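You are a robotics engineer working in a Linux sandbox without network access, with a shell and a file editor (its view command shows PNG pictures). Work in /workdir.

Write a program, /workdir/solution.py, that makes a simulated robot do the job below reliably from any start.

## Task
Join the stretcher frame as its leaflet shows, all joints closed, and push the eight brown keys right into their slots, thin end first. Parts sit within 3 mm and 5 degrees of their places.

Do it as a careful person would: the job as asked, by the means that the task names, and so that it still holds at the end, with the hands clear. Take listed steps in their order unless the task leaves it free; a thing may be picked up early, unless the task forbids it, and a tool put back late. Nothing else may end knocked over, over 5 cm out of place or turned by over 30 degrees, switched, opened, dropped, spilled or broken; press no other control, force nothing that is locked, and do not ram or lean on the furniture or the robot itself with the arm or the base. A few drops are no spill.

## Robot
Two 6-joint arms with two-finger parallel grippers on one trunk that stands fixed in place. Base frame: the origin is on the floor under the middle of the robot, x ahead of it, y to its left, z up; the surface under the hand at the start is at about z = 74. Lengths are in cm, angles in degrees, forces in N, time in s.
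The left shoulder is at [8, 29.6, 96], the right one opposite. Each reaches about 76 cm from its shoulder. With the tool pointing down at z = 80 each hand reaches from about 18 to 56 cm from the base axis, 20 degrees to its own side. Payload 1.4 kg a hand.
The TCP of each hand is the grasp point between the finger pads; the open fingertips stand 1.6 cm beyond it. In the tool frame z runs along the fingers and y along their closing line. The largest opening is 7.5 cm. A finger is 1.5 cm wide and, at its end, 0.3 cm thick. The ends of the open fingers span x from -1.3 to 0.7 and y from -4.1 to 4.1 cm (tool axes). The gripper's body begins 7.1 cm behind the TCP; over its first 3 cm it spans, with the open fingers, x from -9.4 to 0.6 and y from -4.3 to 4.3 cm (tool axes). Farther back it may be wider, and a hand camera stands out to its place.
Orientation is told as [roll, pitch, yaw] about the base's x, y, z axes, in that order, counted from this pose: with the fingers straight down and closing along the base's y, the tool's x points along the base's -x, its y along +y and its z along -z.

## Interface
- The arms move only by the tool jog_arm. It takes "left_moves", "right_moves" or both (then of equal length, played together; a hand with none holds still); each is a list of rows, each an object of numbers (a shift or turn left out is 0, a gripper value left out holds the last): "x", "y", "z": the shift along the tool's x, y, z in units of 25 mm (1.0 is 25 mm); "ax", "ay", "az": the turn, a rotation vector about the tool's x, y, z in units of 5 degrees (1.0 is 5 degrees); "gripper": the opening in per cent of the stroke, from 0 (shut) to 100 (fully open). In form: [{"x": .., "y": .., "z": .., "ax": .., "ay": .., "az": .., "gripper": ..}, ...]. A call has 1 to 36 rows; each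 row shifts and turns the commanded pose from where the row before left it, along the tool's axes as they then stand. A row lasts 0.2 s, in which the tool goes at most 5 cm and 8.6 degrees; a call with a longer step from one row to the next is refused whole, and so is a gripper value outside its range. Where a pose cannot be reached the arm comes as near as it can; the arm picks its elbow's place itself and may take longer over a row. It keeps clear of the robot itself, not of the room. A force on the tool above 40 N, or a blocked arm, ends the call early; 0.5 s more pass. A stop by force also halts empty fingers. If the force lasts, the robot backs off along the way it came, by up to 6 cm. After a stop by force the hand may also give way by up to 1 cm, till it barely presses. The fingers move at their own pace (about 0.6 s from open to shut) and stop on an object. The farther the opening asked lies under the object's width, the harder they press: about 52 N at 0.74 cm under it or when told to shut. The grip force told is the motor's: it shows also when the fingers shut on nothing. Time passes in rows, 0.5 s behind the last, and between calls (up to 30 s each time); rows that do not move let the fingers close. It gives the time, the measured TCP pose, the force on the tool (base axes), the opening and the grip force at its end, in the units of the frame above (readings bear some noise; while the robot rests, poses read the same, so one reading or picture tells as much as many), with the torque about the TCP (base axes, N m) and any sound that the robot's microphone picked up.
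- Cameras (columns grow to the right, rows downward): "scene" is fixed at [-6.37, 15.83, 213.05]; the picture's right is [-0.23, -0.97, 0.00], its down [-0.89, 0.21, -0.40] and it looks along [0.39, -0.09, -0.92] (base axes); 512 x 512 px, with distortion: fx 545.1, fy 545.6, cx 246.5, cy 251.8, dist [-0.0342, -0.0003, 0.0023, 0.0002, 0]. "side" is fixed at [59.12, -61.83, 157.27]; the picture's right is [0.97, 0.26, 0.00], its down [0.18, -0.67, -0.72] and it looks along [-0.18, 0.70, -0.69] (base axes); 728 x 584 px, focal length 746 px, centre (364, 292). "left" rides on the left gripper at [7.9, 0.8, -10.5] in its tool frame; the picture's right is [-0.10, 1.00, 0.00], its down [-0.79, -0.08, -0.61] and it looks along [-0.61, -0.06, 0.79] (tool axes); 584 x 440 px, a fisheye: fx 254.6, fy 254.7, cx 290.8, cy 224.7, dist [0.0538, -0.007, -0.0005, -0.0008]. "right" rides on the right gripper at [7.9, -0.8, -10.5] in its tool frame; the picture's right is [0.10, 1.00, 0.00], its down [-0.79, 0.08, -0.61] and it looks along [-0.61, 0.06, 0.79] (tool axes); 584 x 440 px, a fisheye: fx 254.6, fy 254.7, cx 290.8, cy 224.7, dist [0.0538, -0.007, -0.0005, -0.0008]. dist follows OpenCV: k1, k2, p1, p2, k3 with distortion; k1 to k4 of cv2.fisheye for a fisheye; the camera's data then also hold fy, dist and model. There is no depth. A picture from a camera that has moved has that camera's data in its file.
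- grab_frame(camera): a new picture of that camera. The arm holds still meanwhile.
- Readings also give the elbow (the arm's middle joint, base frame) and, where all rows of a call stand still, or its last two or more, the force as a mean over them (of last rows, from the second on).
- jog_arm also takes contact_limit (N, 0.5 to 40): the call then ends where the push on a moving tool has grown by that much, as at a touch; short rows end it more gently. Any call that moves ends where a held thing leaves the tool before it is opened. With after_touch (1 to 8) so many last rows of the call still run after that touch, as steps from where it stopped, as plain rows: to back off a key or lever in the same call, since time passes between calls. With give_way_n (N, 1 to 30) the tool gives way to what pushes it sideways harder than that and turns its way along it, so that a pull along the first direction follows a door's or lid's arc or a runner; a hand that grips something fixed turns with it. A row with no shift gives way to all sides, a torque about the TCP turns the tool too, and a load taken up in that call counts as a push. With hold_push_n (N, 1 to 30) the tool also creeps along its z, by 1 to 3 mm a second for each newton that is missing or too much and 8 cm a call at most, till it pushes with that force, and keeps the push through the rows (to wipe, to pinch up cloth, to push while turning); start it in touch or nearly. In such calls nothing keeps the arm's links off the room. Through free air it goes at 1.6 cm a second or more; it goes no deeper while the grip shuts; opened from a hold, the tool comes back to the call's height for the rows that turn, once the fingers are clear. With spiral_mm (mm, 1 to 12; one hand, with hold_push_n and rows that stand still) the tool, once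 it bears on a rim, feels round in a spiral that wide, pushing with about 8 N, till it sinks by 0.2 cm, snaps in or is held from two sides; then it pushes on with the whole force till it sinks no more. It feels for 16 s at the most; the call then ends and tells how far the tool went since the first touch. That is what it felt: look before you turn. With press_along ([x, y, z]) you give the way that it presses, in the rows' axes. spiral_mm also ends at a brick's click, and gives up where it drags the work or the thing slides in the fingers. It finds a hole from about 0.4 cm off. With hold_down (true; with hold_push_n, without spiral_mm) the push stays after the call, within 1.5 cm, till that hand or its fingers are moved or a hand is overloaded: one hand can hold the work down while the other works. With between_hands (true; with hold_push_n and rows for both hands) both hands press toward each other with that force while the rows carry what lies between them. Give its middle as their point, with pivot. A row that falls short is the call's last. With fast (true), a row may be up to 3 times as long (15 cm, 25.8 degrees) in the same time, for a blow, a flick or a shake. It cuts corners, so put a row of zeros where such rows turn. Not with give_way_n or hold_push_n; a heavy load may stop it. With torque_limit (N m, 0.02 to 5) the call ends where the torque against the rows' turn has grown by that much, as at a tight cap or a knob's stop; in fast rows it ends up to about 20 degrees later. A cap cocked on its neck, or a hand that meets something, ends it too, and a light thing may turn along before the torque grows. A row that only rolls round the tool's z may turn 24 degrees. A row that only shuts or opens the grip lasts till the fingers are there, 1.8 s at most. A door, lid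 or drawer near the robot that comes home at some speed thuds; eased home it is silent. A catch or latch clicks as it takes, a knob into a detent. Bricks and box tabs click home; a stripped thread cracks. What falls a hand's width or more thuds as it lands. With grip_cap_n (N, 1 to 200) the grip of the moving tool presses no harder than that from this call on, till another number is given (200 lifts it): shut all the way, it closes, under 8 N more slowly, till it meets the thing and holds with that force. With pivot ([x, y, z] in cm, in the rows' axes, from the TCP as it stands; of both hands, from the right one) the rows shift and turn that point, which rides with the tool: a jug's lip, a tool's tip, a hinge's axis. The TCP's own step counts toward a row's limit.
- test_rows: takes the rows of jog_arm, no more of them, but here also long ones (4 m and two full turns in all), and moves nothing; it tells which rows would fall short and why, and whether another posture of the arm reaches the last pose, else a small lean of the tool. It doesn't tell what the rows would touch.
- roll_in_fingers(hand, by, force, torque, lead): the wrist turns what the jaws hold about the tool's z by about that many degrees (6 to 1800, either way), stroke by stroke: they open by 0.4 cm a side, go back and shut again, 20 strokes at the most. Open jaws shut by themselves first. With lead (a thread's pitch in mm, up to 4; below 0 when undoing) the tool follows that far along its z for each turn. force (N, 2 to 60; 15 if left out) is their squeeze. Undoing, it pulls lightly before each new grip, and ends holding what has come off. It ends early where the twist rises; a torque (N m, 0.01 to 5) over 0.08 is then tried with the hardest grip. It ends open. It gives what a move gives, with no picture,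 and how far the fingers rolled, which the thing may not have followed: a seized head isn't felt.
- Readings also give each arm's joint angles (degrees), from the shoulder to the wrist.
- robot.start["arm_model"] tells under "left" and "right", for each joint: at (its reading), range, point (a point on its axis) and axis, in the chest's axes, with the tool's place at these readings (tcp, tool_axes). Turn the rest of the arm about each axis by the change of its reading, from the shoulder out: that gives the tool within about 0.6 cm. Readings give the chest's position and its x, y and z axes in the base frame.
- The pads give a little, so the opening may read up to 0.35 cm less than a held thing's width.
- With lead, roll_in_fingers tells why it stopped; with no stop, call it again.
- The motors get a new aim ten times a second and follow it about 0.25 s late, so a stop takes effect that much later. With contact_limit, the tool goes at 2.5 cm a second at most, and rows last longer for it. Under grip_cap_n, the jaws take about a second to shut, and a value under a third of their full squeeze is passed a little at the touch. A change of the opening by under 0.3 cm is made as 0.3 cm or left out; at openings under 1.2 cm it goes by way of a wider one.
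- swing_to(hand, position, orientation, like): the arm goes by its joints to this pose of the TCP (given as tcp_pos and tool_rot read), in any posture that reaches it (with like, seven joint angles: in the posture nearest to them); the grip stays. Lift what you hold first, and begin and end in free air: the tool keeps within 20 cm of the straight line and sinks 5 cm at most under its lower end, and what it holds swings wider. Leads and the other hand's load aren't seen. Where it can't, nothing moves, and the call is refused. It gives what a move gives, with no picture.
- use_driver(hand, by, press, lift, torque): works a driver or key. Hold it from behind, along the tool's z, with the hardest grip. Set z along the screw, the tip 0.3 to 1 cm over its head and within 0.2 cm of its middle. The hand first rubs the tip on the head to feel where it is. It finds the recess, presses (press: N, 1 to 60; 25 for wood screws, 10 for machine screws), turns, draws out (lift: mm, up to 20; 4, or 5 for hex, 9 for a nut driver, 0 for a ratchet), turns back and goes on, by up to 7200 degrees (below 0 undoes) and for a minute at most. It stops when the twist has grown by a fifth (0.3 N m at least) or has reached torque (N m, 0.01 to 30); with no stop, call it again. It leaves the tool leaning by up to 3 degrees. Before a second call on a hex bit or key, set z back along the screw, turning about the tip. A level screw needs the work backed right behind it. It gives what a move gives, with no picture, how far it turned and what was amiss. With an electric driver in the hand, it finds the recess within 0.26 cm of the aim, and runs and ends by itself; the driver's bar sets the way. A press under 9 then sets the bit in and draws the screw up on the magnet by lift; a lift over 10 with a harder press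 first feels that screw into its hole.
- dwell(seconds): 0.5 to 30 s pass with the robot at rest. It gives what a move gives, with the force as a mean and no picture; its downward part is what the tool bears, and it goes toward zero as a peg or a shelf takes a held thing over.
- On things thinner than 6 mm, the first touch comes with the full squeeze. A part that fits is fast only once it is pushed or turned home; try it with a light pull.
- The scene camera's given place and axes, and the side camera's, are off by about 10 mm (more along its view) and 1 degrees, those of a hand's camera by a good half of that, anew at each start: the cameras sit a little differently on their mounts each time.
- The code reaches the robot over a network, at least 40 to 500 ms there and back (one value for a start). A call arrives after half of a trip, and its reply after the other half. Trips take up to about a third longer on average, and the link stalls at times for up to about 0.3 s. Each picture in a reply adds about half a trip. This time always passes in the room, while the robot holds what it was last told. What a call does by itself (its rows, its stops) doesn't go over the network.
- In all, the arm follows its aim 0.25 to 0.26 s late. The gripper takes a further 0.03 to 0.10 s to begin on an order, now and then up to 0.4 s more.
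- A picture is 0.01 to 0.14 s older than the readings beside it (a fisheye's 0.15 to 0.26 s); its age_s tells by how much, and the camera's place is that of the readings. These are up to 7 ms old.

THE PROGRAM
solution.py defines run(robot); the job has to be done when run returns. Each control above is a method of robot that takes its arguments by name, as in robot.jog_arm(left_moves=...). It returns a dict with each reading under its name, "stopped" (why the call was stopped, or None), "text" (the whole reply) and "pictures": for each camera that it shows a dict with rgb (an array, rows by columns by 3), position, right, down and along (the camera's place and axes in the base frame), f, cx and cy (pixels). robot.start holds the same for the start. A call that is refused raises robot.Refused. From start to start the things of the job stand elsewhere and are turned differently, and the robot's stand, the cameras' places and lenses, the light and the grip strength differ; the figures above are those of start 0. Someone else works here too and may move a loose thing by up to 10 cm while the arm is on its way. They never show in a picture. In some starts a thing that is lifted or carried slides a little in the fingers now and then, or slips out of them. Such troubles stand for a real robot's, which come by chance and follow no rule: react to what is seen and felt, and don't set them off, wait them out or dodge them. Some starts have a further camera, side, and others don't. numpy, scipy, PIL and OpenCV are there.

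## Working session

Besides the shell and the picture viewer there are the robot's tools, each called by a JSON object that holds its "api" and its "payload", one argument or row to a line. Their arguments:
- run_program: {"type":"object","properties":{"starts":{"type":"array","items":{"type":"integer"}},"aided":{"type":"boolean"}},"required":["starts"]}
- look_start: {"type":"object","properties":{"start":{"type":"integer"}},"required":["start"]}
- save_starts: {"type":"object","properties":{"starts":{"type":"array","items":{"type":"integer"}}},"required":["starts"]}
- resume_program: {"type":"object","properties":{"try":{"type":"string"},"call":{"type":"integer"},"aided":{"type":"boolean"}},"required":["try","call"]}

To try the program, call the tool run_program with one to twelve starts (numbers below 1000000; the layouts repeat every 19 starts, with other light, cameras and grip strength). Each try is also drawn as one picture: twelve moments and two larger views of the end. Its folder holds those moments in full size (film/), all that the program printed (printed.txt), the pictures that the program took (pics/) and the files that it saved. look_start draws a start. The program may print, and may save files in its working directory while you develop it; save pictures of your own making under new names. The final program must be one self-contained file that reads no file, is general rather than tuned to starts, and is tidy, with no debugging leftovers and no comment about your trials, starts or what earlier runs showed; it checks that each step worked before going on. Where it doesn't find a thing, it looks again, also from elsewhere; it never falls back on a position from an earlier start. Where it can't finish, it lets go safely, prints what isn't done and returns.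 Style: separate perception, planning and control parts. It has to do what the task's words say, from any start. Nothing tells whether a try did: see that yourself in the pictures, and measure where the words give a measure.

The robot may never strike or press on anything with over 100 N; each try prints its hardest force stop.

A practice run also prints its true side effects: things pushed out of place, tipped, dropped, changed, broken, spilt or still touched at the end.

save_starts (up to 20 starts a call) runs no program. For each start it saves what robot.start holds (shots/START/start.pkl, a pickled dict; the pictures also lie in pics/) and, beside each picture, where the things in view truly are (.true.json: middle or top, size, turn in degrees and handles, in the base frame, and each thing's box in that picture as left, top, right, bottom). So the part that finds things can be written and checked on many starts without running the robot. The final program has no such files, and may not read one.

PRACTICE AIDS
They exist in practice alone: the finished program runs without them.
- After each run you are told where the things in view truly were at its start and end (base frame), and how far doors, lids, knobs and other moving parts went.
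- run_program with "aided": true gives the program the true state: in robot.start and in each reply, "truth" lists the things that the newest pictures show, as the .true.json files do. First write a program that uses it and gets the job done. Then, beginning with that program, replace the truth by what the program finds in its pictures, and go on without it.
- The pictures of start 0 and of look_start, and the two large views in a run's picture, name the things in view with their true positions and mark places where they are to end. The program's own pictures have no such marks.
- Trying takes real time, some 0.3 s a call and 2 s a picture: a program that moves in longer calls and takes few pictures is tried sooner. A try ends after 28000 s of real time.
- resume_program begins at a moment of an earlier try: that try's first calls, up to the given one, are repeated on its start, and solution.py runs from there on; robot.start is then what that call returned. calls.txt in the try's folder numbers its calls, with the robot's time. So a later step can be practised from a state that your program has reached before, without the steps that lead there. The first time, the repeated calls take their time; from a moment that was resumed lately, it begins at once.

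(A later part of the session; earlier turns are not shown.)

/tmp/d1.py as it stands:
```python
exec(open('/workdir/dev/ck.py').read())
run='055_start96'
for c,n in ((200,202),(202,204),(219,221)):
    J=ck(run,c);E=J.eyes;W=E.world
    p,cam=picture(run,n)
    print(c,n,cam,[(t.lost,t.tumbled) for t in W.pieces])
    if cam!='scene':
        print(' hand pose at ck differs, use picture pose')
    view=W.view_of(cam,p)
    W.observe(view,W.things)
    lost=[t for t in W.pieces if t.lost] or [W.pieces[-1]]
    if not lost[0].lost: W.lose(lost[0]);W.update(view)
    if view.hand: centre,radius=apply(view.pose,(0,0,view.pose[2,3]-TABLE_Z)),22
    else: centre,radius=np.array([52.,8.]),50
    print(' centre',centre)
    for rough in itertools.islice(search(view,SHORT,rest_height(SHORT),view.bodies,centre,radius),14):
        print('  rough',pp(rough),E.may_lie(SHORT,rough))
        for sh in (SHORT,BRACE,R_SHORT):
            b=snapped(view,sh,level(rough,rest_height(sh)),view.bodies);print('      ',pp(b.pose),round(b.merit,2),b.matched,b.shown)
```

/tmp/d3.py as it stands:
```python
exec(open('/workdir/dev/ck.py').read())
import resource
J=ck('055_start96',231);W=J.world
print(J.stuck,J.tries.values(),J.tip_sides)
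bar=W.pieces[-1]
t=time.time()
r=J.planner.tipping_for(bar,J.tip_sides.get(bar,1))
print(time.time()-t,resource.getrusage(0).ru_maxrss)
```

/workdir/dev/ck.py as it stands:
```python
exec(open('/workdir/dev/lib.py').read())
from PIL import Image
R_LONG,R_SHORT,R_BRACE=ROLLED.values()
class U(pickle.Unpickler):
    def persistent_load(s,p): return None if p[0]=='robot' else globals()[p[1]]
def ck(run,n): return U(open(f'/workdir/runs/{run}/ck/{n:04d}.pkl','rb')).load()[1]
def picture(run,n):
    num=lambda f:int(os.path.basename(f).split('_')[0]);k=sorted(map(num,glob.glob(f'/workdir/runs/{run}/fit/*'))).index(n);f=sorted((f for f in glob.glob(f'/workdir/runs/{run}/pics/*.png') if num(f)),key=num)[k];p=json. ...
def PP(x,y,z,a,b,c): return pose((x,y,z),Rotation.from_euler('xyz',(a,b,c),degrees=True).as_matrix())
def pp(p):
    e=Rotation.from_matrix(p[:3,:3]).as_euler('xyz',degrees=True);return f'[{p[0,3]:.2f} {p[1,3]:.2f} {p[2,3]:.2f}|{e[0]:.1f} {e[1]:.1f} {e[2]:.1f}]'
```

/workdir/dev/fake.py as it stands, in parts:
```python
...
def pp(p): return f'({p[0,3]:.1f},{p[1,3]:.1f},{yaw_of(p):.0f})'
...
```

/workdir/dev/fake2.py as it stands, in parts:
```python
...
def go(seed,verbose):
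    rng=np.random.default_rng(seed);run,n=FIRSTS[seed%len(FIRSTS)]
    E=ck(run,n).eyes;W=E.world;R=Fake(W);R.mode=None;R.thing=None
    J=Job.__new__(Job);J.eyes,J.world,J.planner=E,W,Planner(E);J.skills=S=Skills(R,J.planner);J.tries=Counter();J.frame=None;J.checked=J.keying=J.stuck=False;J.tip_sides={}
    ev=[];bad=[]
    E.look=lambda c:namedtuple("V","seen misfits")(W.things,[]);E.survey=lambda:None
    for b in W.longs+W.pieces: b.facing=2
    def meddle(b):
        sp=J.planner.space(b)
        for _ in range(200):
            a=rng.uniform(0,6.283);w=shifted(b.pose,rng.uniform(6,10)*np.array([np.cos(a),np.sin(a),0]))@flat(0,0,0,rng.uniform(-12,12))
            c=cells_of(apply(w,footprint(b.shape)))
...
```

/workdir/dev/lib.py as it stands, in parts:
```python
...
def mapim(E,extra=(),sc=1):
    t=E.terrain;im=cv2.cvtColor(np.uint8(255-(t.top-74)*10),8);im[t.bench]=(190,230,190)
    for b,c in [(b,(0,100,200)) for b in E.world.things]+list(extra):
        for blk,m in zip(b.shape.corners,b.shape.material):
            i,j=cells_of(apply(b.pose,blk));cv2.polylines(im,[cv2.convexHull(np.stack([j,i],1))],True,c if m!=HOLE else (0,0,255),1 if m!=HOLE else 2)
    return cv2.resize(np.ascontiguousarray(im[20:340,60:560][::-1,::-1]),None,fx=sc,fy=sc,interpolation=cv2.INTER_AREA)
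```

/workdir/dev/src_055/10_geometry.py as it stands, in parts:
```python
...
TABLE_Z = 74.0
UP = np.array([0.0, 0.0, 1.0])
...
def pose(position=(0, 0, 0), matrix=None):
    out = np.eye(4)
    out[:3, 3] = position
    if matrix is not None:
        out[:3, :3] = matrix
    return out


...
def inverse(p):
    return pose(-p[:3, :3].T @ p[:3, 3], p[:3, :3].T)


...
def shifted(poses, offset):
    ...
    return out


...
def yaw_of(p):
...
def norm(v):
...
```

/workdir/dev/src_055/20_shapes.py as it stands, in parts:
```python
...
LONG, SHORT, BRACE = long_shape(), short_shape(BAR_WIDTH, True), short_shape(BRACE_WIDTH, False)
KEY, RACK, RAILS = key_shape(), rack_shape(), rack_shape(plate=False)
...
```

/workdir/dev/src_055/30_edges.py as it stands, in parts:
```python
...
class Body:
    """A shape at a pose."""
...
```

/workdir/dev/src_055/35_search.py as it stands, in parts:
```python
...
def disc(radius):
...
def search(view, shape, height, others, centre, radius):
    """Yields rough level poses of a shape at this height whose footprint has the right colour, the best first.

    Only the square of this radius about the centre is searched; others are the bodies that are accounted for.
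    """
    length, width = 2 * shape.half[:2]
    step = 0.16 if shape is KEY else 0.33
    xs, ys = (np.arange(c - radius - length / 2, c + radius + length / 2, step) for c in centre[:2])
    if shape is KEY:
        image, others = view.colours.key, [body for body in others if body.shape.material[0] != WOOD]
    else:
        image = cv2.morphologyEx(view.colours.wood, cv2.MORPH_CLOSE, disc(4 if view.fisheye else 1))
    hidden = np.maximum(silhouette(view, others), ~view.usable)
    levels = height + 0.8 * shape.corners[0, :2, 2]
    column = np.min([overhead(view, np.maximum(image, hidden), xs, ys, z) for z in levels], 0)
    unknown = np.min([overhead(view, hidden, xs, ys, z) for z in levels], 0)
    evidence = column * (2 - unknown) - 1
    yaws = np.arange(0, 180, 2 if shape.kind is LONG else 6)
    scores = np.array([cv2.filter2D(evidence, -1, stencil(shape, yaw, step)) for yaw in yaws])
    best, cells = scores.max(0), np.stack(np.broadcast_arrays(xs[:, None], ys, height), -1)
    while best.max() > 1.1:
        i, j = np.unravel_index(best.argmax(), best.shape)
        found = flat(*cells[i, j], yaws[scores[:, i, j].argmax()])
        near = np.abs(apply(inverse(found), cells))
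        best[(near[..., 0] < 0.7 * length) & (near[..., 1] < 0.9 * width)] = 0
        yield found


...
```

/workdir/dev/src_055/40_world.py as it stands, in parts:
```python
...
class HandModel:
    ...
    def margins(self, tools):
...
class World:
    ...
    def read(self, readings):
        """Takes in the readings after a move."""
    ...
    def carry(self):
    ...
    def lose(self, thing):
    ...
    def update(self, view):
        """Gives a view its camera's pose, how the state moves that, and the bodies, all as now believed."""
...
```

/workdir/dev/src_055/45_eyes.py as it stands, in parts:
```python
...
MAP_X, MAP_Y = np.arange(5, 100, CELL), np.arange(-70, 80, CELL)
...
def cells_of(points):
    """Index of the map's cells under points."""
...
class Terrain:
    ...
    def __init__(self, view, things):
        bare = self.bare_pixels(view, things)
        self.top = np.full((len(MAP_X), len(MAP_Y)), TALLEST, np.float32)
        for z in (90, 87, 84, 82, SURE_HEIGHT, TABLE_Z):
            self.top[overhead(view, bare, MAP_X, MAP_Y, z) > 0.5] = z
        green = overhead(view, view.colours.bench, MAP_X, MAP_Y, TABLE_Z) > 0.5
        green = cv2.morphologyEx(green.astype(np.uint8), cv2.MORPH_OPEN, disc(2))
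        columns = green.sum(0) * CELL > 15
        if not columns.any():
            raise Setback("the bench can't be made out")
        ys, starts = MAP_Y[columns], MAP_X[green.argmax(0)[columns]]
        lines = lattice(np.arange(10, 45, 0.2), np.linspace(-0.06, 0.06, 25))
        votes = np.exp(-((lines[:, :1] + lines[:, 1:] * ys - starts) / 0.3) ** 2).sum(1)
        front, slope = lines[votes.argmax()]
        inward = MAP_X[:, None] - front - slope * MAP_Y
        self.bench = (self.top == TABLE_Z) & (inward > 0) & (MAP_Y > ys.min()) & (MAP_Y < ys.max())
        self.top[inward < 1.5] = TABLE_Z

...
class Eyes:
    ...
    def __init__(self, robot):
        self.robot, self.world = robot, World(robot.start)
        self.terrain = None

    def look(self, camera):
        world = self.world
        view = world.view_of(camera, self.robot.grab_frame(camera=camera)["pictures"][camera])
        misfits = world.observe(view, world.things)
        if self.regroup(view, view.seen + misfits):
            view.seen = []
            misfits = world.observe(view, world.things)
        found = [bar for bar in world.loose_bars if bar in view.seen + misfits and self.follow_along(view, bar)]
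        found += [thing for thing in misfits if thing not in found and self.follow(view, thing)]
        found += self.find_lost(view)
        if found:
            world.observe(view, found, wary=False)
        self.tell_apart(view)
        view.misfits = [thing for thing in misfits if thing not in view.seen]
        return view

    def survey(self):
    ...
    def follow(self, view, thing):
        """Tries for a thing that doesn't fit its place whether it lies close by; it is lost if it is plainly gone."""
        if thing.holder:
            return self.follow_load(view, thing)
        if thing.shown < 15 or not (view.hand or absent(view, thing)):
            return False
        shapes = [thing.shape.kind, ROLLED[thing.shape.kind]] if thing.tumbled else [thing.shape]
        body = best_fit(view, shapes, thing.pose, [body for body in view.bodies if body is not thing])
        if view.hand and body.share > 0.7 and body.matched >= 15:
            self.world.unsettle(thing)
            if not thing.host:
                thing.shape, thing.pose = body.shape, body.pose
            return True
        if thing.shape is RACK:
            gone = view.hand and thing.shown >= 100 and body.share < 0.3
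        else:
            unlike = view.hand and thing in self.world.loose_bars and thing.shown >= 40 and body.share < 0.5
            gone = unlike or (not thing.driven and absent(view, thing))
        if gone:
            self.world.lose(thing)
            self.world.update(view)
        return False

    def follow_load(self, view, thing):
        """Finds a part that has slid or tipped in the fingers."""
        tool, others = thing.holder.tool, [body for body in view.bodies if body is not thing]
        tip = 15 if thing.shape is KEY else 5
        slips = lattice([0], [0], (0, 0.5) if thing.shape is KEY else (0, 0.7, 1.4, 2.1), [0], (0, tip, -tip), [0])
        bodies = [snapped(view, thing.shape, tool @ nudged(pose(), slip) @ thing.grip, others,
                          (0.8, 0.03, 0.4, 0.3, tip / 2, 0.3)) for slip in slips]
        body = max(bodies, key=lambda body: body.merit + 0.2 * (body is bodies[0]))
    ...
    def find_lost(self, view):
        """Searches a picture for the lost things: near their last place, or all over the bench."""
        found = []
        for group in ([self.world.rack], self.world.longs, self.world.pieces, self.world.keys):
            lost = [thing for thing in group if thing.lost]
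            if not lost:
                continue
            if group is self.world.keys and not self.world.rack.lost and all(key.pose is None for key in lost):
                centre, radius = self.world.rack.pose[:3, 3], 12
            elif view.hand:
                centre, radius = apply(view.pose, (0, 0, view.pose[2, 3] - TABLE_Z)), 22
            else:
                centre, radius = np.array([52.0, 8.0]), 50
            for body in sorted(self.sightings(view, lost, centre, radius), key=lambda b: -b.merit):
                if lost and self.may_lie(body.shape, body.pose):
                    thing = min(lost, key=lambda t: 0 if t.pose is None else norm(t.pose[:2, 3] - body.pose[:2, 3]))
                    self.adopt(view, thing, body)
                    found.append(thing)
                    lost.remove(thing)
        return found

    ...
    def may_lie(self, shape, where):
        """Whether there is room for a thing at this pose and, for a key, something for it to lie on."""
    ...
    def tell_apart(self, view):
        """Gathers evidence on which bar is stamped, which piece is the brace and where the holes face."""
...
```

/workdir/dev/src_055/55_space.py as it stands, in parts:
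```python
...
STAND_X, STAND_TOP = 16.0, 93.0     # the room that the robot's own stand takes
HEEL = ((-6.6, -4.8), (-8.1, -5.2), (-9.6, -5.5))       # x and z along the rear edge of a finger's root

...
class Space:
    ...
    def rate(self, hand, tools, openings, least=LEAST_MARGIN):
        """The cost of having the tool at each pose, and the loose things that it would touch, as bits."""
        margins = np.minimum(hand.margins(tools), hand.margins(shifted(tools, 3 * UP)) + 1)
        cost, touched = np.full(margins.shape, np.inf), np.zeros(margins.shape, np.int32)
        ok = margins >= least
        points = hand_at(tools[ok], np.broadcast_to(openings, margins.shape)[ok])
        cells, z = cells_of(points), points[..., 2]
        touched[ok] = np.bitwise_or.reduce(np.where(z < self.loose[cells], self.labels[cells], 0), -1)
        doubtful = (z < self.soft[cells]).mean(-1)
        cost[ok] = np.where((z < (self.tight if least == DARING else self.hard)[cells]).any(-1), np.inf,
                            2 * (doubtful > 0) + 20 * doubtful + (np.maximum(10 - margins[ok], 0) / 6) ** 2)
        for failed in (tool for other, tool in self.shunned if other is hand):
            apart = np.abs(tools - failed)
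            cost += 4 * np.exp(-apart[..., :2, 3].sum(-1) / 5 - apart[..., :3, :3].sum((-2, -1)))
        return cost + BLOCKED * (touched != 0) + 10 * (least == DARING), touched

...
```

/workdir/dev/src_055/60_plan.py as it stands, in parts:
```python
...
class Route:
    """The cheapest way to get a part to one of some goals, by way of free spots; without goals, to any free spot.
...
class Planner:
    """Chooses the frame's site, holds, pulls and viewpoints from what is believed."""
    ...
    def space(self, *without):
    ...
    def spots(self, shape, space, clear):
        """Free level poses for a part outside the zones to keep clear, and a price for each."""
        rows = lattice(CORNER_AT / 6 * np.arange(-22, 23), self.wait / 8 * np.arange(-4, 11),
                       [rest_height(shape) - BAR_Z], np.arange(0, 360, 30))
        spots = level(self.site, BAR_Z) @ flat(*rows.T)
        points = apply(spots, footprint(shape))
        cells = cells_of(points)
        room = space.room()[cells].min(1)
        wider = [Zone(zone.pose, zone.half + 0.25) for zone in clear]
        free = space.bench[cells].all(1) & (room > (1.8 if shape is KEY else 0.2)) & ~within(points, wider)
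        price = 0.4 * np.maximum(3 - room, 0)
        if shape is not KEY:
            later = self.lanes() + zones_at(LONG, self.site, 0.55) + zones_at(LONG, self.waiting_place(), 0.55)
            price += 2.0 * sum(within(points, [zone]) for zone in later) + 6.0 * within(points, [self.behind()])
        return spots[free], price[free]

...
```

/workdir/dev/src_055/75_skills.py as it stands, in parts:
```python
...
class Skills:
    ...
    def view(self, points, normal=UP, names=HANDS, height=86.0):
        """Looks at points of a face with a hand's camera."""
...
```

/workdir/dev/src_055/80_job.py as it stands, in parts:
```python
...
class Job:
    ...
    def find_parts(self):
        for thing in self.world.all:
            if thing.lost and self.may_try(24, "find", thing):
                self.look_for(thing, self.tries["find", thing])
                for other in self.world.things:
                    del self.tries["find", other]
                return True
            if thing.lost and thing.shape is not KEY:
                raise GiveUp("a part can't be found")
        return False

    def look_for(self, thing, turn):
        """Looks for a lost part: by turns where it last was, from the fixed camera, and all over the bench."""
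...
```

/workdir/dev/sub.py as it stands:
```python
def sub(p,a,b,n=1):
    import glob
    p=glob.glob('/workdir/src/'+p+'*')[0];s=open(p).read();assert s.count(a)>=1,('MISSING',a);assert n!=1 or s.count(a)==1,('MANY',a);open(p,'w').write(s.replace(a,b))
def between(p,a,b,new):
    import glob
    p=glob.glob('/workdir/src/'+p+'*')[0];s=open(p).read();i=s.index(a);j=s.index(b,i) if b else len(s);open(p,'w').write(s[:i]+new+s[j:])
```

```bash
cd /workdir; cat > /tmp/e.py <<'EOF'
exec(open('/workdir/dev/sub.py').read())
sub('55','''        """The cost of having the tool at each pose, and the loose things that it would touch, as bits."""
        margins''','''        """The cost of having the tool at each pose, and the loose things that it would touch, as bits."""
        shape = tools.shape[:-2]
        tools, openings = tools.reshape(-1, 4, 4), np.broadcast_to(openings, shape).ravel()
        batches = [self.rate_batch(hand, tools[k:k + BATCH], openings[k:k + BATCH], least)
                   for k in range(0, max(len(tools), 1), BATCH)]
        return tuple(np.concatenate(column).reshape(shape) for column in zip(*batches))

    def rate_batch(self, hand, tools, openings, least):
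        margins''')
sub('55','''np.broadcast_to(openings, margins.shape)[ok])''','''openings[ok])''')
sub('55','''HEEL = ((''','''BATCH = 2000            # poses that are rated at once, to bound the memory in use
HEEL = ((''')
sub('35','''        image = cv2.morphologyEx(view.colours.wood, cv2.MORPH_CLOSE, disc(4 if view.fisheye else 1))''',
'''        image = np.maximum(view.colours.wood, view.colours.glare * view.fisheye)
        image = cv2.morphologyEx(image, cv2.MORPH_CLOSE, disc(4 if view.fisheye else 1))''')
EOF
python3 /tmp/e.py; python3 /tmp/d3.py; python3 /tmp/d1.py; sed -i 's/J.tip_sides={}/J.tip_sides={};J.stuck=False/' dev/fake.py; grep -n "stuck" dev/fake2.py
```

```text
False dict_values([2, 13, 10, 7, 4, 1, 6, 6, 5]) {<__main__.Thing object at 0x7f384f7c44d0>: -1}
3.338526964187622 184800
200 202 left [(False, False), (False, False), (True, True)]
 hand pose at ck differs, use picture pose
 centre [52.89 54.69 78.44]
  rough [48.95 63.95 75.70|0.0 0.0 48.0] True
       [48.64 63.48 75.70|-0.0 -0.0 46.2] 0.32 52 126
       [48.58 63.65 75.70|0.0 0.0 50.5] 0.1 20 117
       [48.65 63.63 75.60|-0.0 -0.0 46.3] 0.36 70 124
  rough [53.57 56.03 75.70|0.0 0.0 48.0] True
       [53.68 55.93 75.70|-0.0 0.0 50.7] 0.21 30 123
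       [53.76 56.02 75.70|0.0 0.0 48.1] 0.31 40 95
       [53.37 55.40 75.60|-0.0 0.0 50.7] 0.24 34 113
202 204 scene [(False, False), (False, False), (True, True)]
 centre [52.  8.]
  rough [68.57 -36.48 75.70|0.0 0.0 90.0] True
       [68.68 -36.65 75.70|-0.0 -0.0 89.6] 0.32 27 52
       [69.04 -36.55 75.70|-0.0 -0.0 89.4] 0.25 23 43
       [68.71 -36.38 75.60|-0.0 0.0 89.3] 0.42 21 45
219 221 left [(False, False), (False, False), (False, True)]
 hand pose at ck differs, use picture pose
 centre [30.61 51.03 81.02]
23:    J=Job.__new__(Job);J.eyes,J.world,J.planner=E,W,Planner(E);J.skills=S=Skills(R,J.planner);J.tries=Counter();J.frame=None;J.checked=J.keying=J.stuck=False;J.tip_sides={}
```

```bash
cd /workdir; sed -i 's/((200,202),(202,204),(219,221))/((202,202),(204,204))/' /tmp/d1.py; python3 /tmp/d1.py; sed -i 's/view.colours.glare \* view.fisheye/view.colours.glare * 0/' src/35_search.py; python3 /tmp/d1.py;  sed -i 's/view.colours.glare \* 0/view.colours.glare * view.fisheye/' src/35_search.py
```

```text
202 202 left [(False, False), (False, False), (True, True)]
 hand pose at ck differs, use picture pose
 centre [45.33 44.86 78.99]
  rough [48.65 54.45 75.70|0.0 0.0 174.0] True
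       [48.93 54.41 75.70|-0.0 0.0 171.5] 0.34 48 126
       [48.95 54.46 75.70|0.0 -0.0 175.4] 0.14 42 166
       [48.94 54.47 75.60|0.0 0.0 171.5] 0.81 129 131
204 204 scene [(False, False), (False, False), (False, True)]
 centre [52.  8.]
  rough [68.57 -36.81 75.70|0.0 0.0 90.0] True
       [68.66 -36.84 75.70|-0.0 -0.0 89.6] 0.33 26 52
       [69.02 -36.79 75.70|-0.0 -0.0 89.2] 0.26 23 43
       [68.69 -36.55 75.60|-0.0 0.0 89.3] 0.42 21 45
202 202 left [(False, False), (False, False), (True, True)]
 hand pose at ck differs, use picture pose
 centre [45.33 44.86 78.99]
204 204 scene [(False, False), (False, False), (False, True)]
 centre [52.  8.]
  rough [68.57 -36.81 75.70|0.0 0.0 90.0] True
       [68.66 -36.84 75.70|-0.0 -0.0 89.6] 0.33 26 52
       [69.02 -36.79 75.70|-0.0 -0.0 89.2] 0.26 23 43
       [68.69 -36.55 75.60|-0.0 0.0 89.3] 0.42 21 45
```

```bash
cd /workdir; grep -n "def lose" -A14 src/40_world.py; grep -n "def observe" -A45 src/40_world.py; (cd dev; timeout 100 python3 -u fake2.py 211 2>&1 | head -60 | cut -c1-200)
```

```text
225:    def lose(self, thing):
226-        thing.tumbled |= thing.holder is not None and thing.shape is not KEY
227-        self.detach(thing)
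228-        thing.lost = True
229-
230-    def tie(self, key, bar, where, spread):
231-        """A key is known to have this pose by its place in a bar."""
232-        self.put(key, where, np.zeros(6))
233-        key.host, key.grip = bar, inverse(bar.pose) @ where
234-        self.loosen([key], spread, where)
235-
236-    def loosen(self, things, spread, frame=None):
237-        """The things may have moved together by this spread, told in a frame (else about their middle)."""
238-        if frame is None:
239-            frame = pose(np.mean([t.pose[:3, 3] for t in things], 0))
319:    def observe(self, view, things, wary=True):
320-        """Takes in what a view shows of these things. Gives those that should show but don't fit."""
321-        self.update(view)
322-        believed = {thing: thing.pose for thing in [view] + self.things}
323-        guess = view.pose = self.first_guess(view)
324-        for thing in self.things:
325-            thing.traced = thing in things
326-        counts = np.bincount(Outline(view, view.bodies).body, minlength=len(view.bodies)) if things else ()
327-        seen = [thing for thing, count in zip(self.things, counts) if count >= 6]
328-        misfits, eased = [], []
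329-        while seen:
330-            for thing in self.things:
331-                thing.traced = thing in seen
332-            view.pose, free = guess, [view] + seen
333-            rows = np.vstack([view.rows] + [self.dependence(thing) for thing in seen])
334-            noise = np.array((0.012, 0.012, 0.008, 0.08, 0.08, 0.08)) * (1 if view.hand else 4)
335-            prior = rows @ self.covariance @ rows.T + spread_of(*[0.01] * 3, *[0.03] * 3, *np.tile(noise, len(seen)))
336-            after, view.outline = fit(view, view.bodies, free, prior, (12, 8, 5, 3, 2) if view.hand else (5, 3, 2, 2),
337-                                      [believed[thing] for thing in free])
338-            step = np.concatenate([difference(thing.pose, believed[thing]) for thing in free])
339-            for thing in seen:
340-                thing.pose = believed[thing]
341-            poor = [thing for thing in seen if thing.share < self.least_share(view, thing, wary)]
342-            moved = self.most_moved(seen, prior, step)
343-            slid = [thing for thing in seen if thing not in eased and self.has_slid(view, thing)]
344-            if poor:
345-                misfits += poor
346-                seen = [thing for thing in seen if thing not in poor]
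347-            elif moved and moved not in eased:
348-                eased.append(moved)
349-                self.unsettle(moved)
350-            elif slid:
351-                eased += slid
352-                for thing in slid:
353-                    self.loosen([thing], (0.4, 0, 0, 0, 0, 0), thing.pose)
354-            else:
355-                gain = self.covariance @ rows.T @ np.linalg.inv(prior)
356-                self.covariance = self.covariance - gain @ (prior - after) @ gain.T
357-                self.covariance = (self.covariance + self.covariance.T) / 2
358-                self.correct(gain @ step)
359-                break
360-        view.seen += seen
361-        self.update(view)
362-        return misfits
363-
364-    def unsettle(self, thing):
MEDDLE b3(63.3,33.2,99)>(57.4,30.7,102)
   l:L1(35.3,0.3,-90) at0 p0 sk0
   >(33.8,4.0,-90)
   l:b3(57.4,30.7,102) at0 p0 sk-8
   >(39.5,34.7,-60)
   r:S2(67.5,-14.4,-90) at4 p-35 sk21
   >(53.5,10.1,-90)
   l:S2(53.6,10.1,-89) at-0 p0 sk8
   >(53.5,25.5,-120)
   l:S2(53.5,25.3,-120) at5 p-24 sk0
   >(61.9,34.7,-120)
   l:S2(61.9,34.7,-120) at5 p-24 sk0
   >(56.2,25.5,-120)
   l:S2(56.2,25.4,-120) at5 p-24 sk0
   >(61.9,34.7,-120)
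   l:S2(61.9,34.5,-120) at5 p-24 sk0
   >(56.2,25.5,-120)
   l:S2(56.2,25.5,-121) at5 p-24 sk0
   >(61.9,34.7,-120)
   l:S2(61.7,34.8,-120) at5 p-24 sk0
   >(53.5,25.5,-120)
   l:S2(53.3,25.5,-120) at5 p-24 sk0
   >(61.9,34.7,-120)
   l:S2(62.1,34.9,-120) at5 p-24 sk0
   >(56.2,25.5,-120)
   l:S2(56.2,25.5,-121) at5 p-24 sk0
   >(61.9,34.7,-120)
   l:S2(61.9,34.5,-120) at5 p-24 sk0
   >(53.5,25.5,-120)
   l:S2(53.5,25.5,-120) at5 p-24 sk0
   >(59.1,22.4,-120)
   l:S2(58.7,22.4,-120) at5 p-24 sk0
   >(61.9,28.5,-120)
   l:S2(61.7,28.5,-120) at5 p-24 sk0
   >(61.9,34.7,-120)
   l:S2(61.8,34.8,-120) at5 p-24 sk0
   >(53.5,25.5,-120)
   l:S2(53.4,25.6,-120) at5 p-24 sk0
   >(59.1,22.4,-120)
   l:S2(58.8,22.6,-121) at5 p-24 sk0
   >(64.7,34.7,-120)
   l:S2(64.7,34.8,-121) at5 p-24 sk0
   >(53.5,25.5,-120)
   l:S2(53.2,25.7,-120) at5 p-24 sk0
   >(61.9,28.5,-120)
   l:S2(62.0,28.5,-120) at5 p-24 sk8
   >(64.7,34.7,-120)
   l:S2(64.6,34.7,-121) at5 p-24 sk0
   >(59.1,22.4,-120)
   l:S2(59.0,22.5,-120) at5 p-24 sk0
   >(53.5,25.5,-120)
   l:S2(53.5,25.3,-121) at5 p-24 sk0
   >(61.9,34.7,-120)
   l:S2(61.7,34.5,-121) at5 p-24 sk0
   >(59.1,28.5,-120)
   l:S2(59.0,28.5,-120) at5 p-24 sk0
   >(64.7,34.7,-120)
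   l:S2(64.2,34.5,-120) at5 p-24 sk0
   >(56.2,22.4,-120)
   l:S2(56.5,22.2,-120) at5 p-24 sk0
```

```bash
cd /workdir; cat > /tmp/e.py <<'EOF'
exec(open('/workdir/dev/sub.py').read())
sub('45','''        self.bench = (self.top == TABLE_Z) & (inward > 0) & (MAP_Y > ys.min()) & (MAP_Y < ys.max())
''','''        self.area = (inward > 0) & (MAP_Y > ys.min()) & (MAP_Y < ys.max())
        self.bench = self.area & (self.top == TABLE_Z)
''')
sub('45','''        self.terrain = None

    def look''','''        self.terrain = None
        self.unconfirmed = {}       # the things that only the fixed camera has found again, with their last poses
        self.mirages = []           # where it has seen a thing that a hand's camera then didn't

    def look''')
sub('45','''        self.tell_apart(view)
        view.misfits''','''        self.tell_apart(view)
        for thing in view.seen if view.hand else ():
            self.unconfirmed.pop(thing, None)
        view.misfits''')
sub('45','''            self.world.lose(thing)
            self.world.update(view)
        return False
''','''            self.world.lose(thing)
            self.world.update(view)
            if view.hand and thing in self.unconfirmed:
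                self.mirages.append(thing.pose)
                if self.is_mirage(thing.pose):
                    thing.pose = self.unconfirmed.pop(thing)
        return False

    def is_mirage(self, where):
        return sum(norm((where - mirage)[:2, 3]) < 2.5 for mirage in self.mirages) >= 2
''')
sub('45','''                if lost and self.may_lie(body.shape, body.pose):
                    thing = min(lost, key=lambda t: 0 if t.pose is None else norm(t.pose[:2, 3] - body.pose[:2, 3]))
''','''                if lost and self.may_lie(body.shape, body.pose) and (view.hand or not self.is_mirage(body.pose)):
                    thing = min(lost, key=lambda t: 0 if t.pose is None else norm(t.pose[:2, 3] - body.pose[:2, 3]))
                    if not view.hand:
                        self.unconfirmed.setdefault(thing, thing.pose)
''')
sub('45','''        if shape is not KEY:
            return True
        ring''','''        if shape is not KEY:
            return self.terrain is None or self.terrain.area[cells_of(spine)].mean() > 0.5
        ring''')
sub('80','''                self.look_for(thing, self.tries["find", thing])
''','''                self.tip_sides.pop(thing, None)
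                self.look_for(thing, self.tries["find", thing])
''')
EOF
python3 /tmp/e.py; sed -n 1,211p src/60_plan.py
```

```text
# ======================================================================================
# Planning: where to build, how to get each part there, and where to look from
# ======================================================================================

REGRASP = 3.0       # the cost of laying a part down and taking it again

Grasp = namedtuple("Grasp", "name hold cost blockers")
Pull = namedtuple("Pull", "name hold length result cost blockers")


class Route:
    """The cheapest way to get a part to one of some goals, by way of free spots; without goals, to any free spot.

    A goal is a list of poses that the part passes in one hold; it is carried to the first of them.
    """

    def __init__(self, planner, thing, goals=(), clear=()):
        self.hands, self.thing, self.goals = planner.world.hands, thing, np.array(goals)
        self.space = space = planner.space(thing)
        self.upright, self.holds = upright, _ = holds_for(thing.shape)
        self.spots, price = planner.spots(thing.shape, space, clear)
        for where in planner.laid[thing]:
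            apart = np.abs(self.spots - where)
            price += 3 * np.exp(-apart[:, :2, 3].sum(1) / 8 - apart[:, :3, :3].sum((1, 2)))
        places = np.array([space.free_holds(hand, self.spots, upright) for hand in self.hands.values()])
        self.goal_space = planner.space(*planner.world.keys) if thing.shape is KEY else space
        final = np.full((len(HANDS), len(upright.costs)), np.inf)
        if len(goals):
            price += 0.005 * np.abs(wrap(yaw_of(self.spots) - yaw_of(self.goals[0, 0])))
            final = np.min([[self.goal_space.free_holds(hand, self.goals, upright, least).max(1).min(0)
                             for hand in self.hands.values()] for least in (LEAST_MARGIN, DARING)], 0)
        self.to_go = np.full(len(price), np.inf) if len(goals) else price
        for _ in range(3):
            by_spot = (places + self.to_go[:, None]).min(1, initial=np.inf)
            if len(goals):
                onward = np.minimum(final, by_spot)
                self.to_go = (places + onward[:, None]).min((0, 2)) + REGRASP + price
        repeats = len(self.holds.costs) // len(upright.costs)
        self.direct, self.by_spot = np.where(self.holds.finals, np.tile(final, repeats), np.inf), np.tile(by_spot, repeats)
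        self.to_go = self.to_go + 0.02 * np.linalg.norm(self.spots[:, :2, 3] - thing.pose[:2, 3], axis=1)

    @property
    def possible(self):
        return np.isfinite(self.direct).any() or np.isfinite(self.by_spot).any()

    def grasp(self, most_skew, least=LEAST_MARGIN):
        """The best hold to begin with, or None if the part can't be taken where it lies."""
        options = []
        for (name, hand), direct, by_spot in zip(self.hands.items(), self.direct, self.by_spot):
            cost, touched = self.space.rate_holds(hand, self.thing.pose, self.holds, least)
            cost[np.abs(self.holds.skews) > most_skew] = np.inf
            families = [(self.holds, cost + self.onward(hand, cost, direct, by_spot), touched)]
            if self.thing.shape is KEY:
                cost, touched = self.space.rate_holds(hand, self.thing.pose, key_shifts(), least)
                families.append((key_shifts(), cost + self.to_go.min(initial=np.inf), touched))
            for holds, cost, touched in families:
                best = cost.argmin()
                options.append(Grasp(name, holds[best], cost[best], self.space.named(touched[best])))
        best = min(options, key=lambda option: option.cost)
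        return best if np.isfinite(best.cost) else None

    def onward(self, hand, cost, direct, by_spot):
        """What follows on each hold: the way by a spot, except for the best hold that does get the part to a goal."""
        onward, tried = by_spot.copy(), set()
        for k in np.argsort(cost + direct):
            if cost[k] + direct[k] >= (cost + by_spot).min():
                break
            upright = k % len(self.upright.costs)
            if upright not in tried:
                tried.add(upright)
                tool = in_reach(hand, shifted(self.thing.pose @ self.holds.tools[k], LOW_LIFT * UP))
                grip = inverse(self.upright.tools[upright])
                if any(self.space.carry(hand, self.thing.shape, tool, grip, goal[0]) for goal in self.goals):
                    onward[k] = direct[k]
                    break
        return onward

    def destination(self, name, may_finish):
        """With the part in hand: where to take it, the path, and whether that is a goal."""
        hand, thing, to_tool = self.hands[name], self.thing, inverse(self.thing.grip)
        cost, touched = self.space.rate(hand, shifted(self.spots @ to_tool, 0.4 * UP), hand.opening + 1.3, 1.0)
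        options = list(zip(np.where(touched, np.inf, cost) + self.to_go, self.spots, itertools.repeat(False)))
        for least in (0.0, DARING) if may_finish and len(self.goals) else ():
            cost, touched = self.goal_space.rate(hand, self.goals @ to_tool, hand.opening + 1.3, least)
            options += zip(np.where(touched, np.inf, cost).max(1), self.goals[:, 0], itertools.repeat(True))
        tried = Counter()
        for cost, where, is_goal in sorted(options, key=lambda option: option[0]):
            tried[round(yaw_of(where))] += not is_goal
            if np.isfinite(cost) and (is_goal or tried[round(yaw_of(where))] <= 4):
                path = self.space.carry(hand, thing.shape, hand.tool, thing.grip, where)
                if path:
                    return where, path, is_goal
        raise Setback("no way to carry the part on")


class Planner:
    """Chooses the frame's site, holds, pulls and viewpoints from what is believed."""

    def __init__(self, eyes):
        self.eyes, self.world = eyes, eyes.world
        self.site = None        # the stamped bar's pose in the finished frame
        self.wait = LEAST_WAIT  # how far from it the other long bar waits
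        self.sites = []         # all that were chosen so far
        self.laid = defaultdict(list)       # the spots on which each part has been laid
        self.viewed = []        # where the hands' cameras have looked from
        self.shunned = []       # the hands and poses at which something went wrong

    def space(self, *without):
        things = [thing for thing in self.world.things if thing not in without]
        fixed = [thing for thing in things if thing in self.world.joined or thing.shape is RACK]
        return Space(self.eyes.terrain, [thing for thing in things if thing not in fixed], fixed, self.shunned[-12:])

    def choose_site(self):
        """Finds the place on the bare bench at which the hands do all the joining and keying most easily."""
        space = Space(self.eyes.terrain, fixed=[self.world.rack])
        sites = flat(*lattice(np.arange(42, 64, 0.75), np.arange(-34, 35, 2), [BAR_Z], 90 + np.arange(-12, 13, 4)).T)
        around = lattice(np.linspace(-22.5, 22.5, 31), np.linspace(-4, LEAST_WAIT + 1.5, 18), [0])
        cells = cells_of(apply(sites, around))
        sites = sites[(space.bench[cells] & (space.hard[cells] <= TABLE_Z)).all(1)]
        if not len(sites):
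            raise Impasse("no room on the bench for the frame")
        longs = [Body(LONG, home) for home in (pose(), CLOSING_HOME)]
        shorts = [Body(SHORT, home) for home in SHORT_HOMES]
        tasks = [(bar.pose, holds_for(bar.shape)[0]) for bar in longs + shorts + [Body(LONG, flat(0, LEAST_WAIT, 0, 180))]]
        for slot in slots_of(longs, shorts):
            tasks += [(slot.key_at(KEY_ENTRY + 0.6), holds_for(KEY)[0]), (slot.key_at(KEY_HOME), squeezes_for(slot.corner))]
        cost = np.zeros(len(sites))
        for where, holds in tasks:
            each = [space.rate_holds(hand, sites @ where, holds)[0].min(1) for hand in self.world.hands.values()]
            cost += np.minimum(np.min(each, 0), 50)
        cost += 0.05 * np.abs(yaw_of(sites) - 90)
        for site in self.sites[1:]:     # the first choice may have rested on a faulty map; later ones aren't made again
            cost += 8 * np.exp(-np.linalg.norm(sites[:, :2, 3] - site[:2, 3], axis=1) / 3)
        self.site, self.wait = sites[cost.argmin()], LEAST_WAIT
        self.sites.append(self.site)
        while self.wait < LEAST_WAIT + 2:
            beyond = self.waiting_place() @ pose((0, -0.5, 0))
            cells = cells_of(apply(beyond @ pose((0, -0.5, 0)), footprint(LONG)))
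            reached = min(space.rate_holds(hand, beyond, holds_for(LONG)[0])[0].min() for hand in self.world.hands.values())
            if not (space.bench[cells] & (space.hard[cells] <= TABLE_Z)).all() or reached > 3:
                break
            self.wait += 0.25

    def lanes(self):
        """The strips in which the three short pieces are laid down and slid home."""
        return [Zone(self.site @ flat(at, FRAME_DEPTH / 2 + STAGING_GAP, 0, 90), np.array([9.3, 3.9]))
                for at in (CORNER_AT, 0, -CORNER_AT)]

    def behind(self):
        """The strip behind the stamped bar in which the fingers would find no room beside a part."""
        return Zone(self.site @ pose((0, -3.7, 0)), np.array([21.0, 2.1]))

    def hemmed_in(self, bar):
        """Whether the stamped bar, at the site or pushed a little beyond, would keep the hands from this bar."""
        stamped = [Body(LONG, self.site @ pose((0, -drift, 0))) for drift in (0, 1.5)]
        space = Space(self.eyes.terrain, fixed=stamped + [self.world.rack])
        costs = [space.rate_holds(hand, bar.pose, holds_for(bar.shape)[1])[0] for hand in self.world.hands.values()]
        return not np.isfinite(costs).any()

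    def waiting_place(self):
        return self.site @ flat(0, self.wait, 0, 180)

    def spots(self, shape, space, clear):
        """Free level poses for a part outside the zones to keep clear, and a price for each."""
        rows = lattice(CORNER_AT / 6 * np.arange(-22, 23), self.wait / 8 * np.arange(-4, 11),
                       [rest_height(shape) - BAR_Z], np.arange(0, 360, 30))
        spots = level(self.site, BAR_Z) @ flat(*rows.T)
        points = apply(spots, footprint(shape))
        cells = cells_of(points)
        room = space.room()[cells].min(1)
        wider = [Zone(zone.pose, zone.half + 0.25) for zone in clear]
        free = space.bench[cells].all(1) & (room > (1.8 if shape is KEY else 0.2)) & ~within(points, wider)
        price = 0.4 * np.maximum(3 - room, 0)
        if shape is not KEY:
            later = self.lanes() + zones_at(LONG, self.site, 0.55) + zones_at(LONG, self.waiting_place(), 0.55)
            price += 2.0 * sum(within(points, [zone]) for zone in later) + 6.0 * within(points, [self.behind()])
        return spots[free], price[free]

    def lying_in(self, zones, *without):
        """The loose parts that reach into these zones."""
        return [thing for thing in self.space(*without).things if within(apply(thing.pose, footprint(thing.shape)), zones)]

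    def hold_for(self, poses, holds, *without):
        """The best hold that serves at all of these poses of a part; if it must be, close to the arm's limits."""
        space, options = self.space(*without), []
        for (name, hand), least in itertools.product(self.world.hands.items(), (LEAST_MARGIN, DARING)):
            cost, touched = space.rate_holds(hand, np.array(poses), holds, least)
            best = cost.max(0).argmin()
            bits = np.bitwise_or.reduce(touched[:, best])
            options.append(Grasp(name, holds[best], cost[:, best].max(), space.named(bits)))
        best = min(options, key=lambda option: option.cost)
        if not np.isfinite(best.cost):
            raise Impasse("no hand reaches the part")
        return best

    def drift(self, frame):
        """How far the frame has been pushed beyond its site, to the stamped bar's side."""
        return (self.site - frame.stamped.pose)[:3, 3] @ self.site[:3, 1]

    def press_for(self, frame):
        """The long bar by which to press the frame shut, the hold, and how far to push on toward the site."""
        drift, options = self.drift(frame), []
        for bar, side, price in ((frame.closing, -1, 0.0), (frame.stamped, 1, 1.0 - 4 * drift)):
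            farther = np.clip(side * drift - 1.0, 0, 4)
            with contextlib.suppress(Setback):
                grasp = self.hold_for([bar.pose, bar.pose @ pose((0, 0.8 + farther, 0))], holds_for(LONG)[0], bar)
                options.append((grasp.cost + price, bar, grasp, farther))
        if not options:
            raise Impasse("no hand reaches the frame")
        return min(options, key=lambda option: option[0])[1:]
```

```bash
cd /workdir; cat > /tmp/e.py <<'EOF'
exec(open('/workdir/dev/sub.py').read())
sub('45','''                if self.is_mirage(thing.pose):
                    thing.pose = self.unconfirmed.pop(thing)
''','''                if self.is_mirage(thing.pose) and self.unconfirmed[thing] is not None:
                    thing.pose = self.unconfirmed[thing]
''')
EOF
python3 /tmp/e.py; cat dev/fake2.py
```

```text
"""Randomised offline test of planner + job logic on recorded terrains: fake2.py first last [v]"""
exec(open('/workdir/dev/ck.py').read())
import traceback
_s=open('/workdir/dev/fake.py').read();exec(_s[_s.index('class Fake'):_s.index('def go(')])
IDX='/workdir/dev/firsts.json'
if not os.path.exists(IDX):
    out=[]
    for d in sorted(glob.glob('/workdir/runs/0[345]*_start*')):
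        run=os.path.basename(d);ns=sorted(int(os.path.basename(f)[:4]) for f in glob.glob(d+'/ck/*.pkl'))
        if not ns or ns[0]>0: continue
        try:
            for n in ns[:30]:
                J=ck(run,n)
                if J.planner.site is not None:
                    if not any(t.lost for t in J.world.all) and J.eyes.stamp_known(): out.append((run,n))
                    break
        except Exception as e: pass
    json.dump(out,open(IDX,'w'));print(len(out))
FIRSTS=json.load(open(IDX))
def go(seed,verbose):
    rng=np.random.default_rng(seed);run,n=FIRSTS[seed%len(FIRSTS)]
    E=ck(run,n).eyes;W=E.world;R=Fake(W);R.mode=None;R.thing=None
    J=Job.__new__(Job);J.eyes,J.world,J.planner=E,W,Planner(E);J.skills=S=Skills(R,J.planner);J.tries=Counter();J.frame=None;J.checked=J.keying=J.stuck=False;J.tip_sides={}
    ev=[];bad=[]
    E.look=lambda c:namedtuple("V","seen misfits")(W.things,[]);E.survey=lambda:None
    for b in W.longs+W.pieces: b.facing=2
    def meddle(b):
        sp=J.planner.space(b)
        for _ in range(200):
            a=rng.uniform(0,6.283);w=shifted(b.pose,rng.uniform(6,10)*np.array([np.cos(a),np.sin(a),0]))@flat(0,0,0,rng.uniform(-12,12))
            c=cells_of(apply(w,footprint(b.shape)))
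            if sp.bench[c].all() and sp.room()[c].min()>0.6 and norm(w[:2,3])<max(norm(b.pose[:2,3]),74)+1:
                ev.append(f'MEDDLE {nm(W,b)}{pp(b.pose)}>{pp(w)}');verbose and print(ev[-1]);b.pose=w;return
    when=rng.integers(0,5)
    if when<2: meddle(rng.choice(W.longs+W.pieces))
    def wrapf(name,f):
        o=getattr(S,name)
        def g(*a,**k):
            t=f(*a);ev.append(t)
            if verbose and t: print('  ',t,flush=True)
            return o(*a,**k)
        setattr(S,name,g)
    takes=[0];touched=set()
    def tk(t,h,hold):
        takes[0]+=1
        if t not in touched and t.shape is not KEY:
            touched.add(t)
            if len(touched)==when-1: meddle(t);raise Setback('moved')
        R.mode=None;R.thing=t;return f'{h[0]}:{nm(W,t)}{pp(t.pose)} {hd(hold)}'
    def sq(f,s,k,g): R.mode='squeeze';return f'{g.name[0]}:sq'
    def pl(b,p): R.mode=None;R.thing=None;return f'{p.name[0]}:PULL {nm(W,b)}{pp(b.pose)} {hd(p.hold)} {p.length}'
    wrapf('take',tk);wrapf('squeeze',sq);wrapf('pull',pl);wrapf('lay',lambda a,w:f'>{pp(w)}');wrapf('slide',lambda *a:'slide');wrapf('enter',lambda *a:'>in')
    ol,osl=S.lay,S.slide
    def lay(a,w):
        t=a.load;ol(a,w);t.pose=t.pose@flat(*rng.normal(size=2)*.13,0,rng.normal()*.5)
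    def slide(f,b,g):
        osl(f,b,g);p=f.stamped.pose;m=p@flat(rng.normal()*.2,-rng.uniform(0,.7),0,rng.normal()*.5)@inverse(p)
        for x in f.bars(): x.pose=m@x.pose
    S.lay,S.slide=lay,slide
    on=J.note
    def note(e):
        ev.append('SETBACK '+str(e));verbose and print(ev[-1])
        if isinstance(e,ValueError): traceback.print_exception(e)
        if str(e)!='moved': bad.append(f'{e}@{traceback.extract_tb(e.__traceback__)[-1].name}')
        if J.tries['setback',]>8: raise GiveUp(e)
        on(e)
    J.note=note
    done=[];ku=J.key_up
    def key_up():
        if seed%5: done.append(1);raise GiveUp('ok')
        r=ku()
        if not r: done.append(1)
        return r
    J.key_up=key_up;J.finish=lambda:None
    import io
    t=time.time();buf=io.StringIO()
    J.planner.choose_site()
    with contextlib.nullcontext() if verbose else contextlib.redirect_stdout(buf): J.run()
    txt=' | '.join(l for l in buf.getvalue().splitlines() if 'Stopped: ok' not in l)[:200]
    print(seed,run,'ok' if done else 'FAIL','takes',takes[0]-(8 if seed%5==0 else 0),'pulls',sum('PULL' in e for e in ev),'sites',len(J.planner.sites),f'{time.time()-t:.0f}s',dict(Counter(bad)) or '',txt,flush=True)
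    return J
if __name__=='__main__':
    a=list(map(int,sys.argv[1:]))
    if len(a)==1:
        J=go(a[0],True)
        cv2.imwrite('/workdir/pics/m.png',mapim(J.eyes,[(Body(LONG,J.planner.site),(255,0,0))],2))
    else:
        for s in range(*a): go(s,False)
```

```bash
cd /workdir; cat > /tmp/d4.py <<'EOF'
import sys;sys.argv=['x','1','1']
exec(open('/workdir/dev/fake2.py').read().split("if __name__")[0])
od=Route.destination;cnt=[0]
def dest(self,name,fin):
    cnt[0]+=1
    if cnt[0]>=4:
        hand,thing,to_tool=self.hands[name],self.thing,inverse(self.thing.grip)
        print('goal',pp(self.goals[0,0]),'direct',np.isfinite(self.direct).sum(1),self.direct.min(1),'by_spot',self.by_spot.min(1), 'J',hand.joints.round())
        cost,touched=self.space.rate(hand,shifted(self.spots@to_tool,.4*UP),hand.opening+1.3,1.)
        c=np.where(touched,np.inf,cost)+self.to_go
        yaws=np.round(yaw_of(self.spots))
        for y in np.unique(yaws):
            k=np.where(yaws==y)[0];k=k[np.argsort(c[k])]
            print(y,'n',len(k),'to_go',self.to_go[k].min().round(1),[(pp(self.spots[i]),round(c[i],1),bool(self.space.carry(hand,thing.shape,hand.tool,thing.grip,self.spots[i]))) for i in k[:3] if np.isfinite(c[i])])
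    if cnt[0]==6:
        cv2.imwrite('/workdir/pics/m.png',mapim(E_[0],[(Body(LONG,self.goals[0,0]),(255,0,0))],2));sys.exit()
    return od(self,name,fin)
Route.destination=dest
E_=[];oi=Planner.__init__
def ini(s,e): E_.append(e);oi(s,e)
Planner.__init__=ini
go(211,True)
EOF
python3 /tmp/d4.py | cut -c1-200
```

```text
MEDDLE b3(63.3,33.2,99)>(57.4,30.7,102)
   l:L1(35.3,0.3,-90) at0 p0 sk0
   >(33.8,4.0,-90)
   l:b3(57.4,30.7,102) at0 p0 sk-8
   >(39.5,34.7,-60)
   r:S2(67.5,-14.4,-90) at4 p-35 sk21
   >(53.5,10.1,-90)
   l:S2(53.6,10.1,-89) at-0 p0 sk8
goal (56.2,4.0,90) direct [21 28] [2.68 1.61] by_spot [12.91 11.68] J [ 20.  59.  66.  51.  92. 108.]
-150.0 n 19 to_go 23.6 []
-120.0 n 43 to_go 13.5 [('(53.5,25.5,-120)', np.float64(15.5), True)]
-90.0 n 54 to_go 25.8 [('(56.2,25.5,-90)', np.float64(27.3), True), ('(56.2,22.4,-90)', np.float64(27.8), True), ('(53.5,10.1,-90)', np.float64(33.4), True)]
-60.0 n 53 to_go 27.2 []
-30.0 n 13 to_go 29.9 []
-0.0 n 7 to_go 29.5 []
30.0 n 19 to_go 25.7 []
60.0 n 43 to_go 25.5 [('(53.5,25.5,60)', np.float64(25.8), True), ('(56.2,25.5,60)', np.float64(26.0), True), ('(56.2,22.4,60)', np.float64(32.3), True)]
90.0 n 54 to_go 10.4 []
120.0 n 53 to_go 20.1 [('(45.0,13.2,120)', np.float64(26.9), True), ('(45.0,16.3,120)', np.float64(27.1), True), ('(47.9,13.2,120)', np.float64(33.3), True)]
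150.0 n 13 to_go 29.3 [('(50.6,19.3,150)', np.float64(30.8), True)]
180.0 n 7 to_go 27.6 []
   >(53.5,25.5,-120)
   l:S2(53.5,25.3,-120) at5 p-24 sk0
goal (56.2,4.0,90) direct [21 28] [2.68 1.6 ] by_spot [12.91 11.68] J [ 26.  55.  81.  45. 114. -97.]
-150.0 n 19 to_go 24.7 []
-120.0 n 43 to_go 13.6 [('(61.9,34.7,-120)', np.float64(14.1), True), ('(56.2,25.5,-120)', np.float64(16.2), True), ('(53.5,25.5,-120)', np.float64(17.6), True)]
-90.0 n 54 to_go 29.2 []
-60.0 n 53 to_go 29.3 []
-30.0 n 13 to_go 30.2 []
-0.0 n 7 to_go 29.8 []
30.0 n 19 to_go 28.4 []
60.0 n 43 to_go 27.3 []
90.0 n 54 to_go 10.7 [('(56.2,4.0,90)', np.float64(12.3), False), ('(56.2,10.1,90)', np.float64(12.7), False), ('(56.2,7.1,90)', np.float64(13.2), False)]
120.0 n 53 to_go 20.0 [('(64.7,25.5,120)', np.float64(20.8), False), ('(64.7,22.4,120)', np.float64(26.7), False)]
150.0 n 13 to_go 30.0 []
180.0 n 7 to_go 28.6 []
   >(61.9,34.7,-120)
   l:S2(61.9,34.7,-120) at5 p-24 sk0
goal (56.2,4.0,90) direct [21 28] [2.68 1.6 ] by_spot [12.91 11.68] J [  11.   64.   64.   47.  113. -113.]
-150.0 n 19 to_go 25.0 []
-120.0 n 43 to_go 16.3 [('(56.2,25.5,-120)', np.float64(16.8), True), ('(61.9,34.7,-120)', np.float64(16.9), True), ('(53.5,25.5,-120)', np.float64(18.1), True)]
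-90.0 n 54 to_go 29.8 []
-60.0 n 53 to_go 29.6 []
-30.0 n 13 to_go 30.3 []
-0.0 n 7 to_go 30.0 []
30.0 n 19 to_go 28.9 []
60.0 n 43 to_go 27.8 []
90.0 n 54 to_go 10.9 [('(56.2,4.0,90)', np.float64(12.5), False), ('(56.2,10.1,90)', np.float64(12.9), False), ('(56.2,7.1,90)', np.float64(13.4), False)]
120.0 n 53 to_go 20.0 [('(64.7,25.5,120)', np.float64(20.8), False), ('(64.7,22.4,120)', np.float64(26.8), False)]
150.0 n 13 to_go 30.2 []
180.0 n 7 to_go 28.8 []
```

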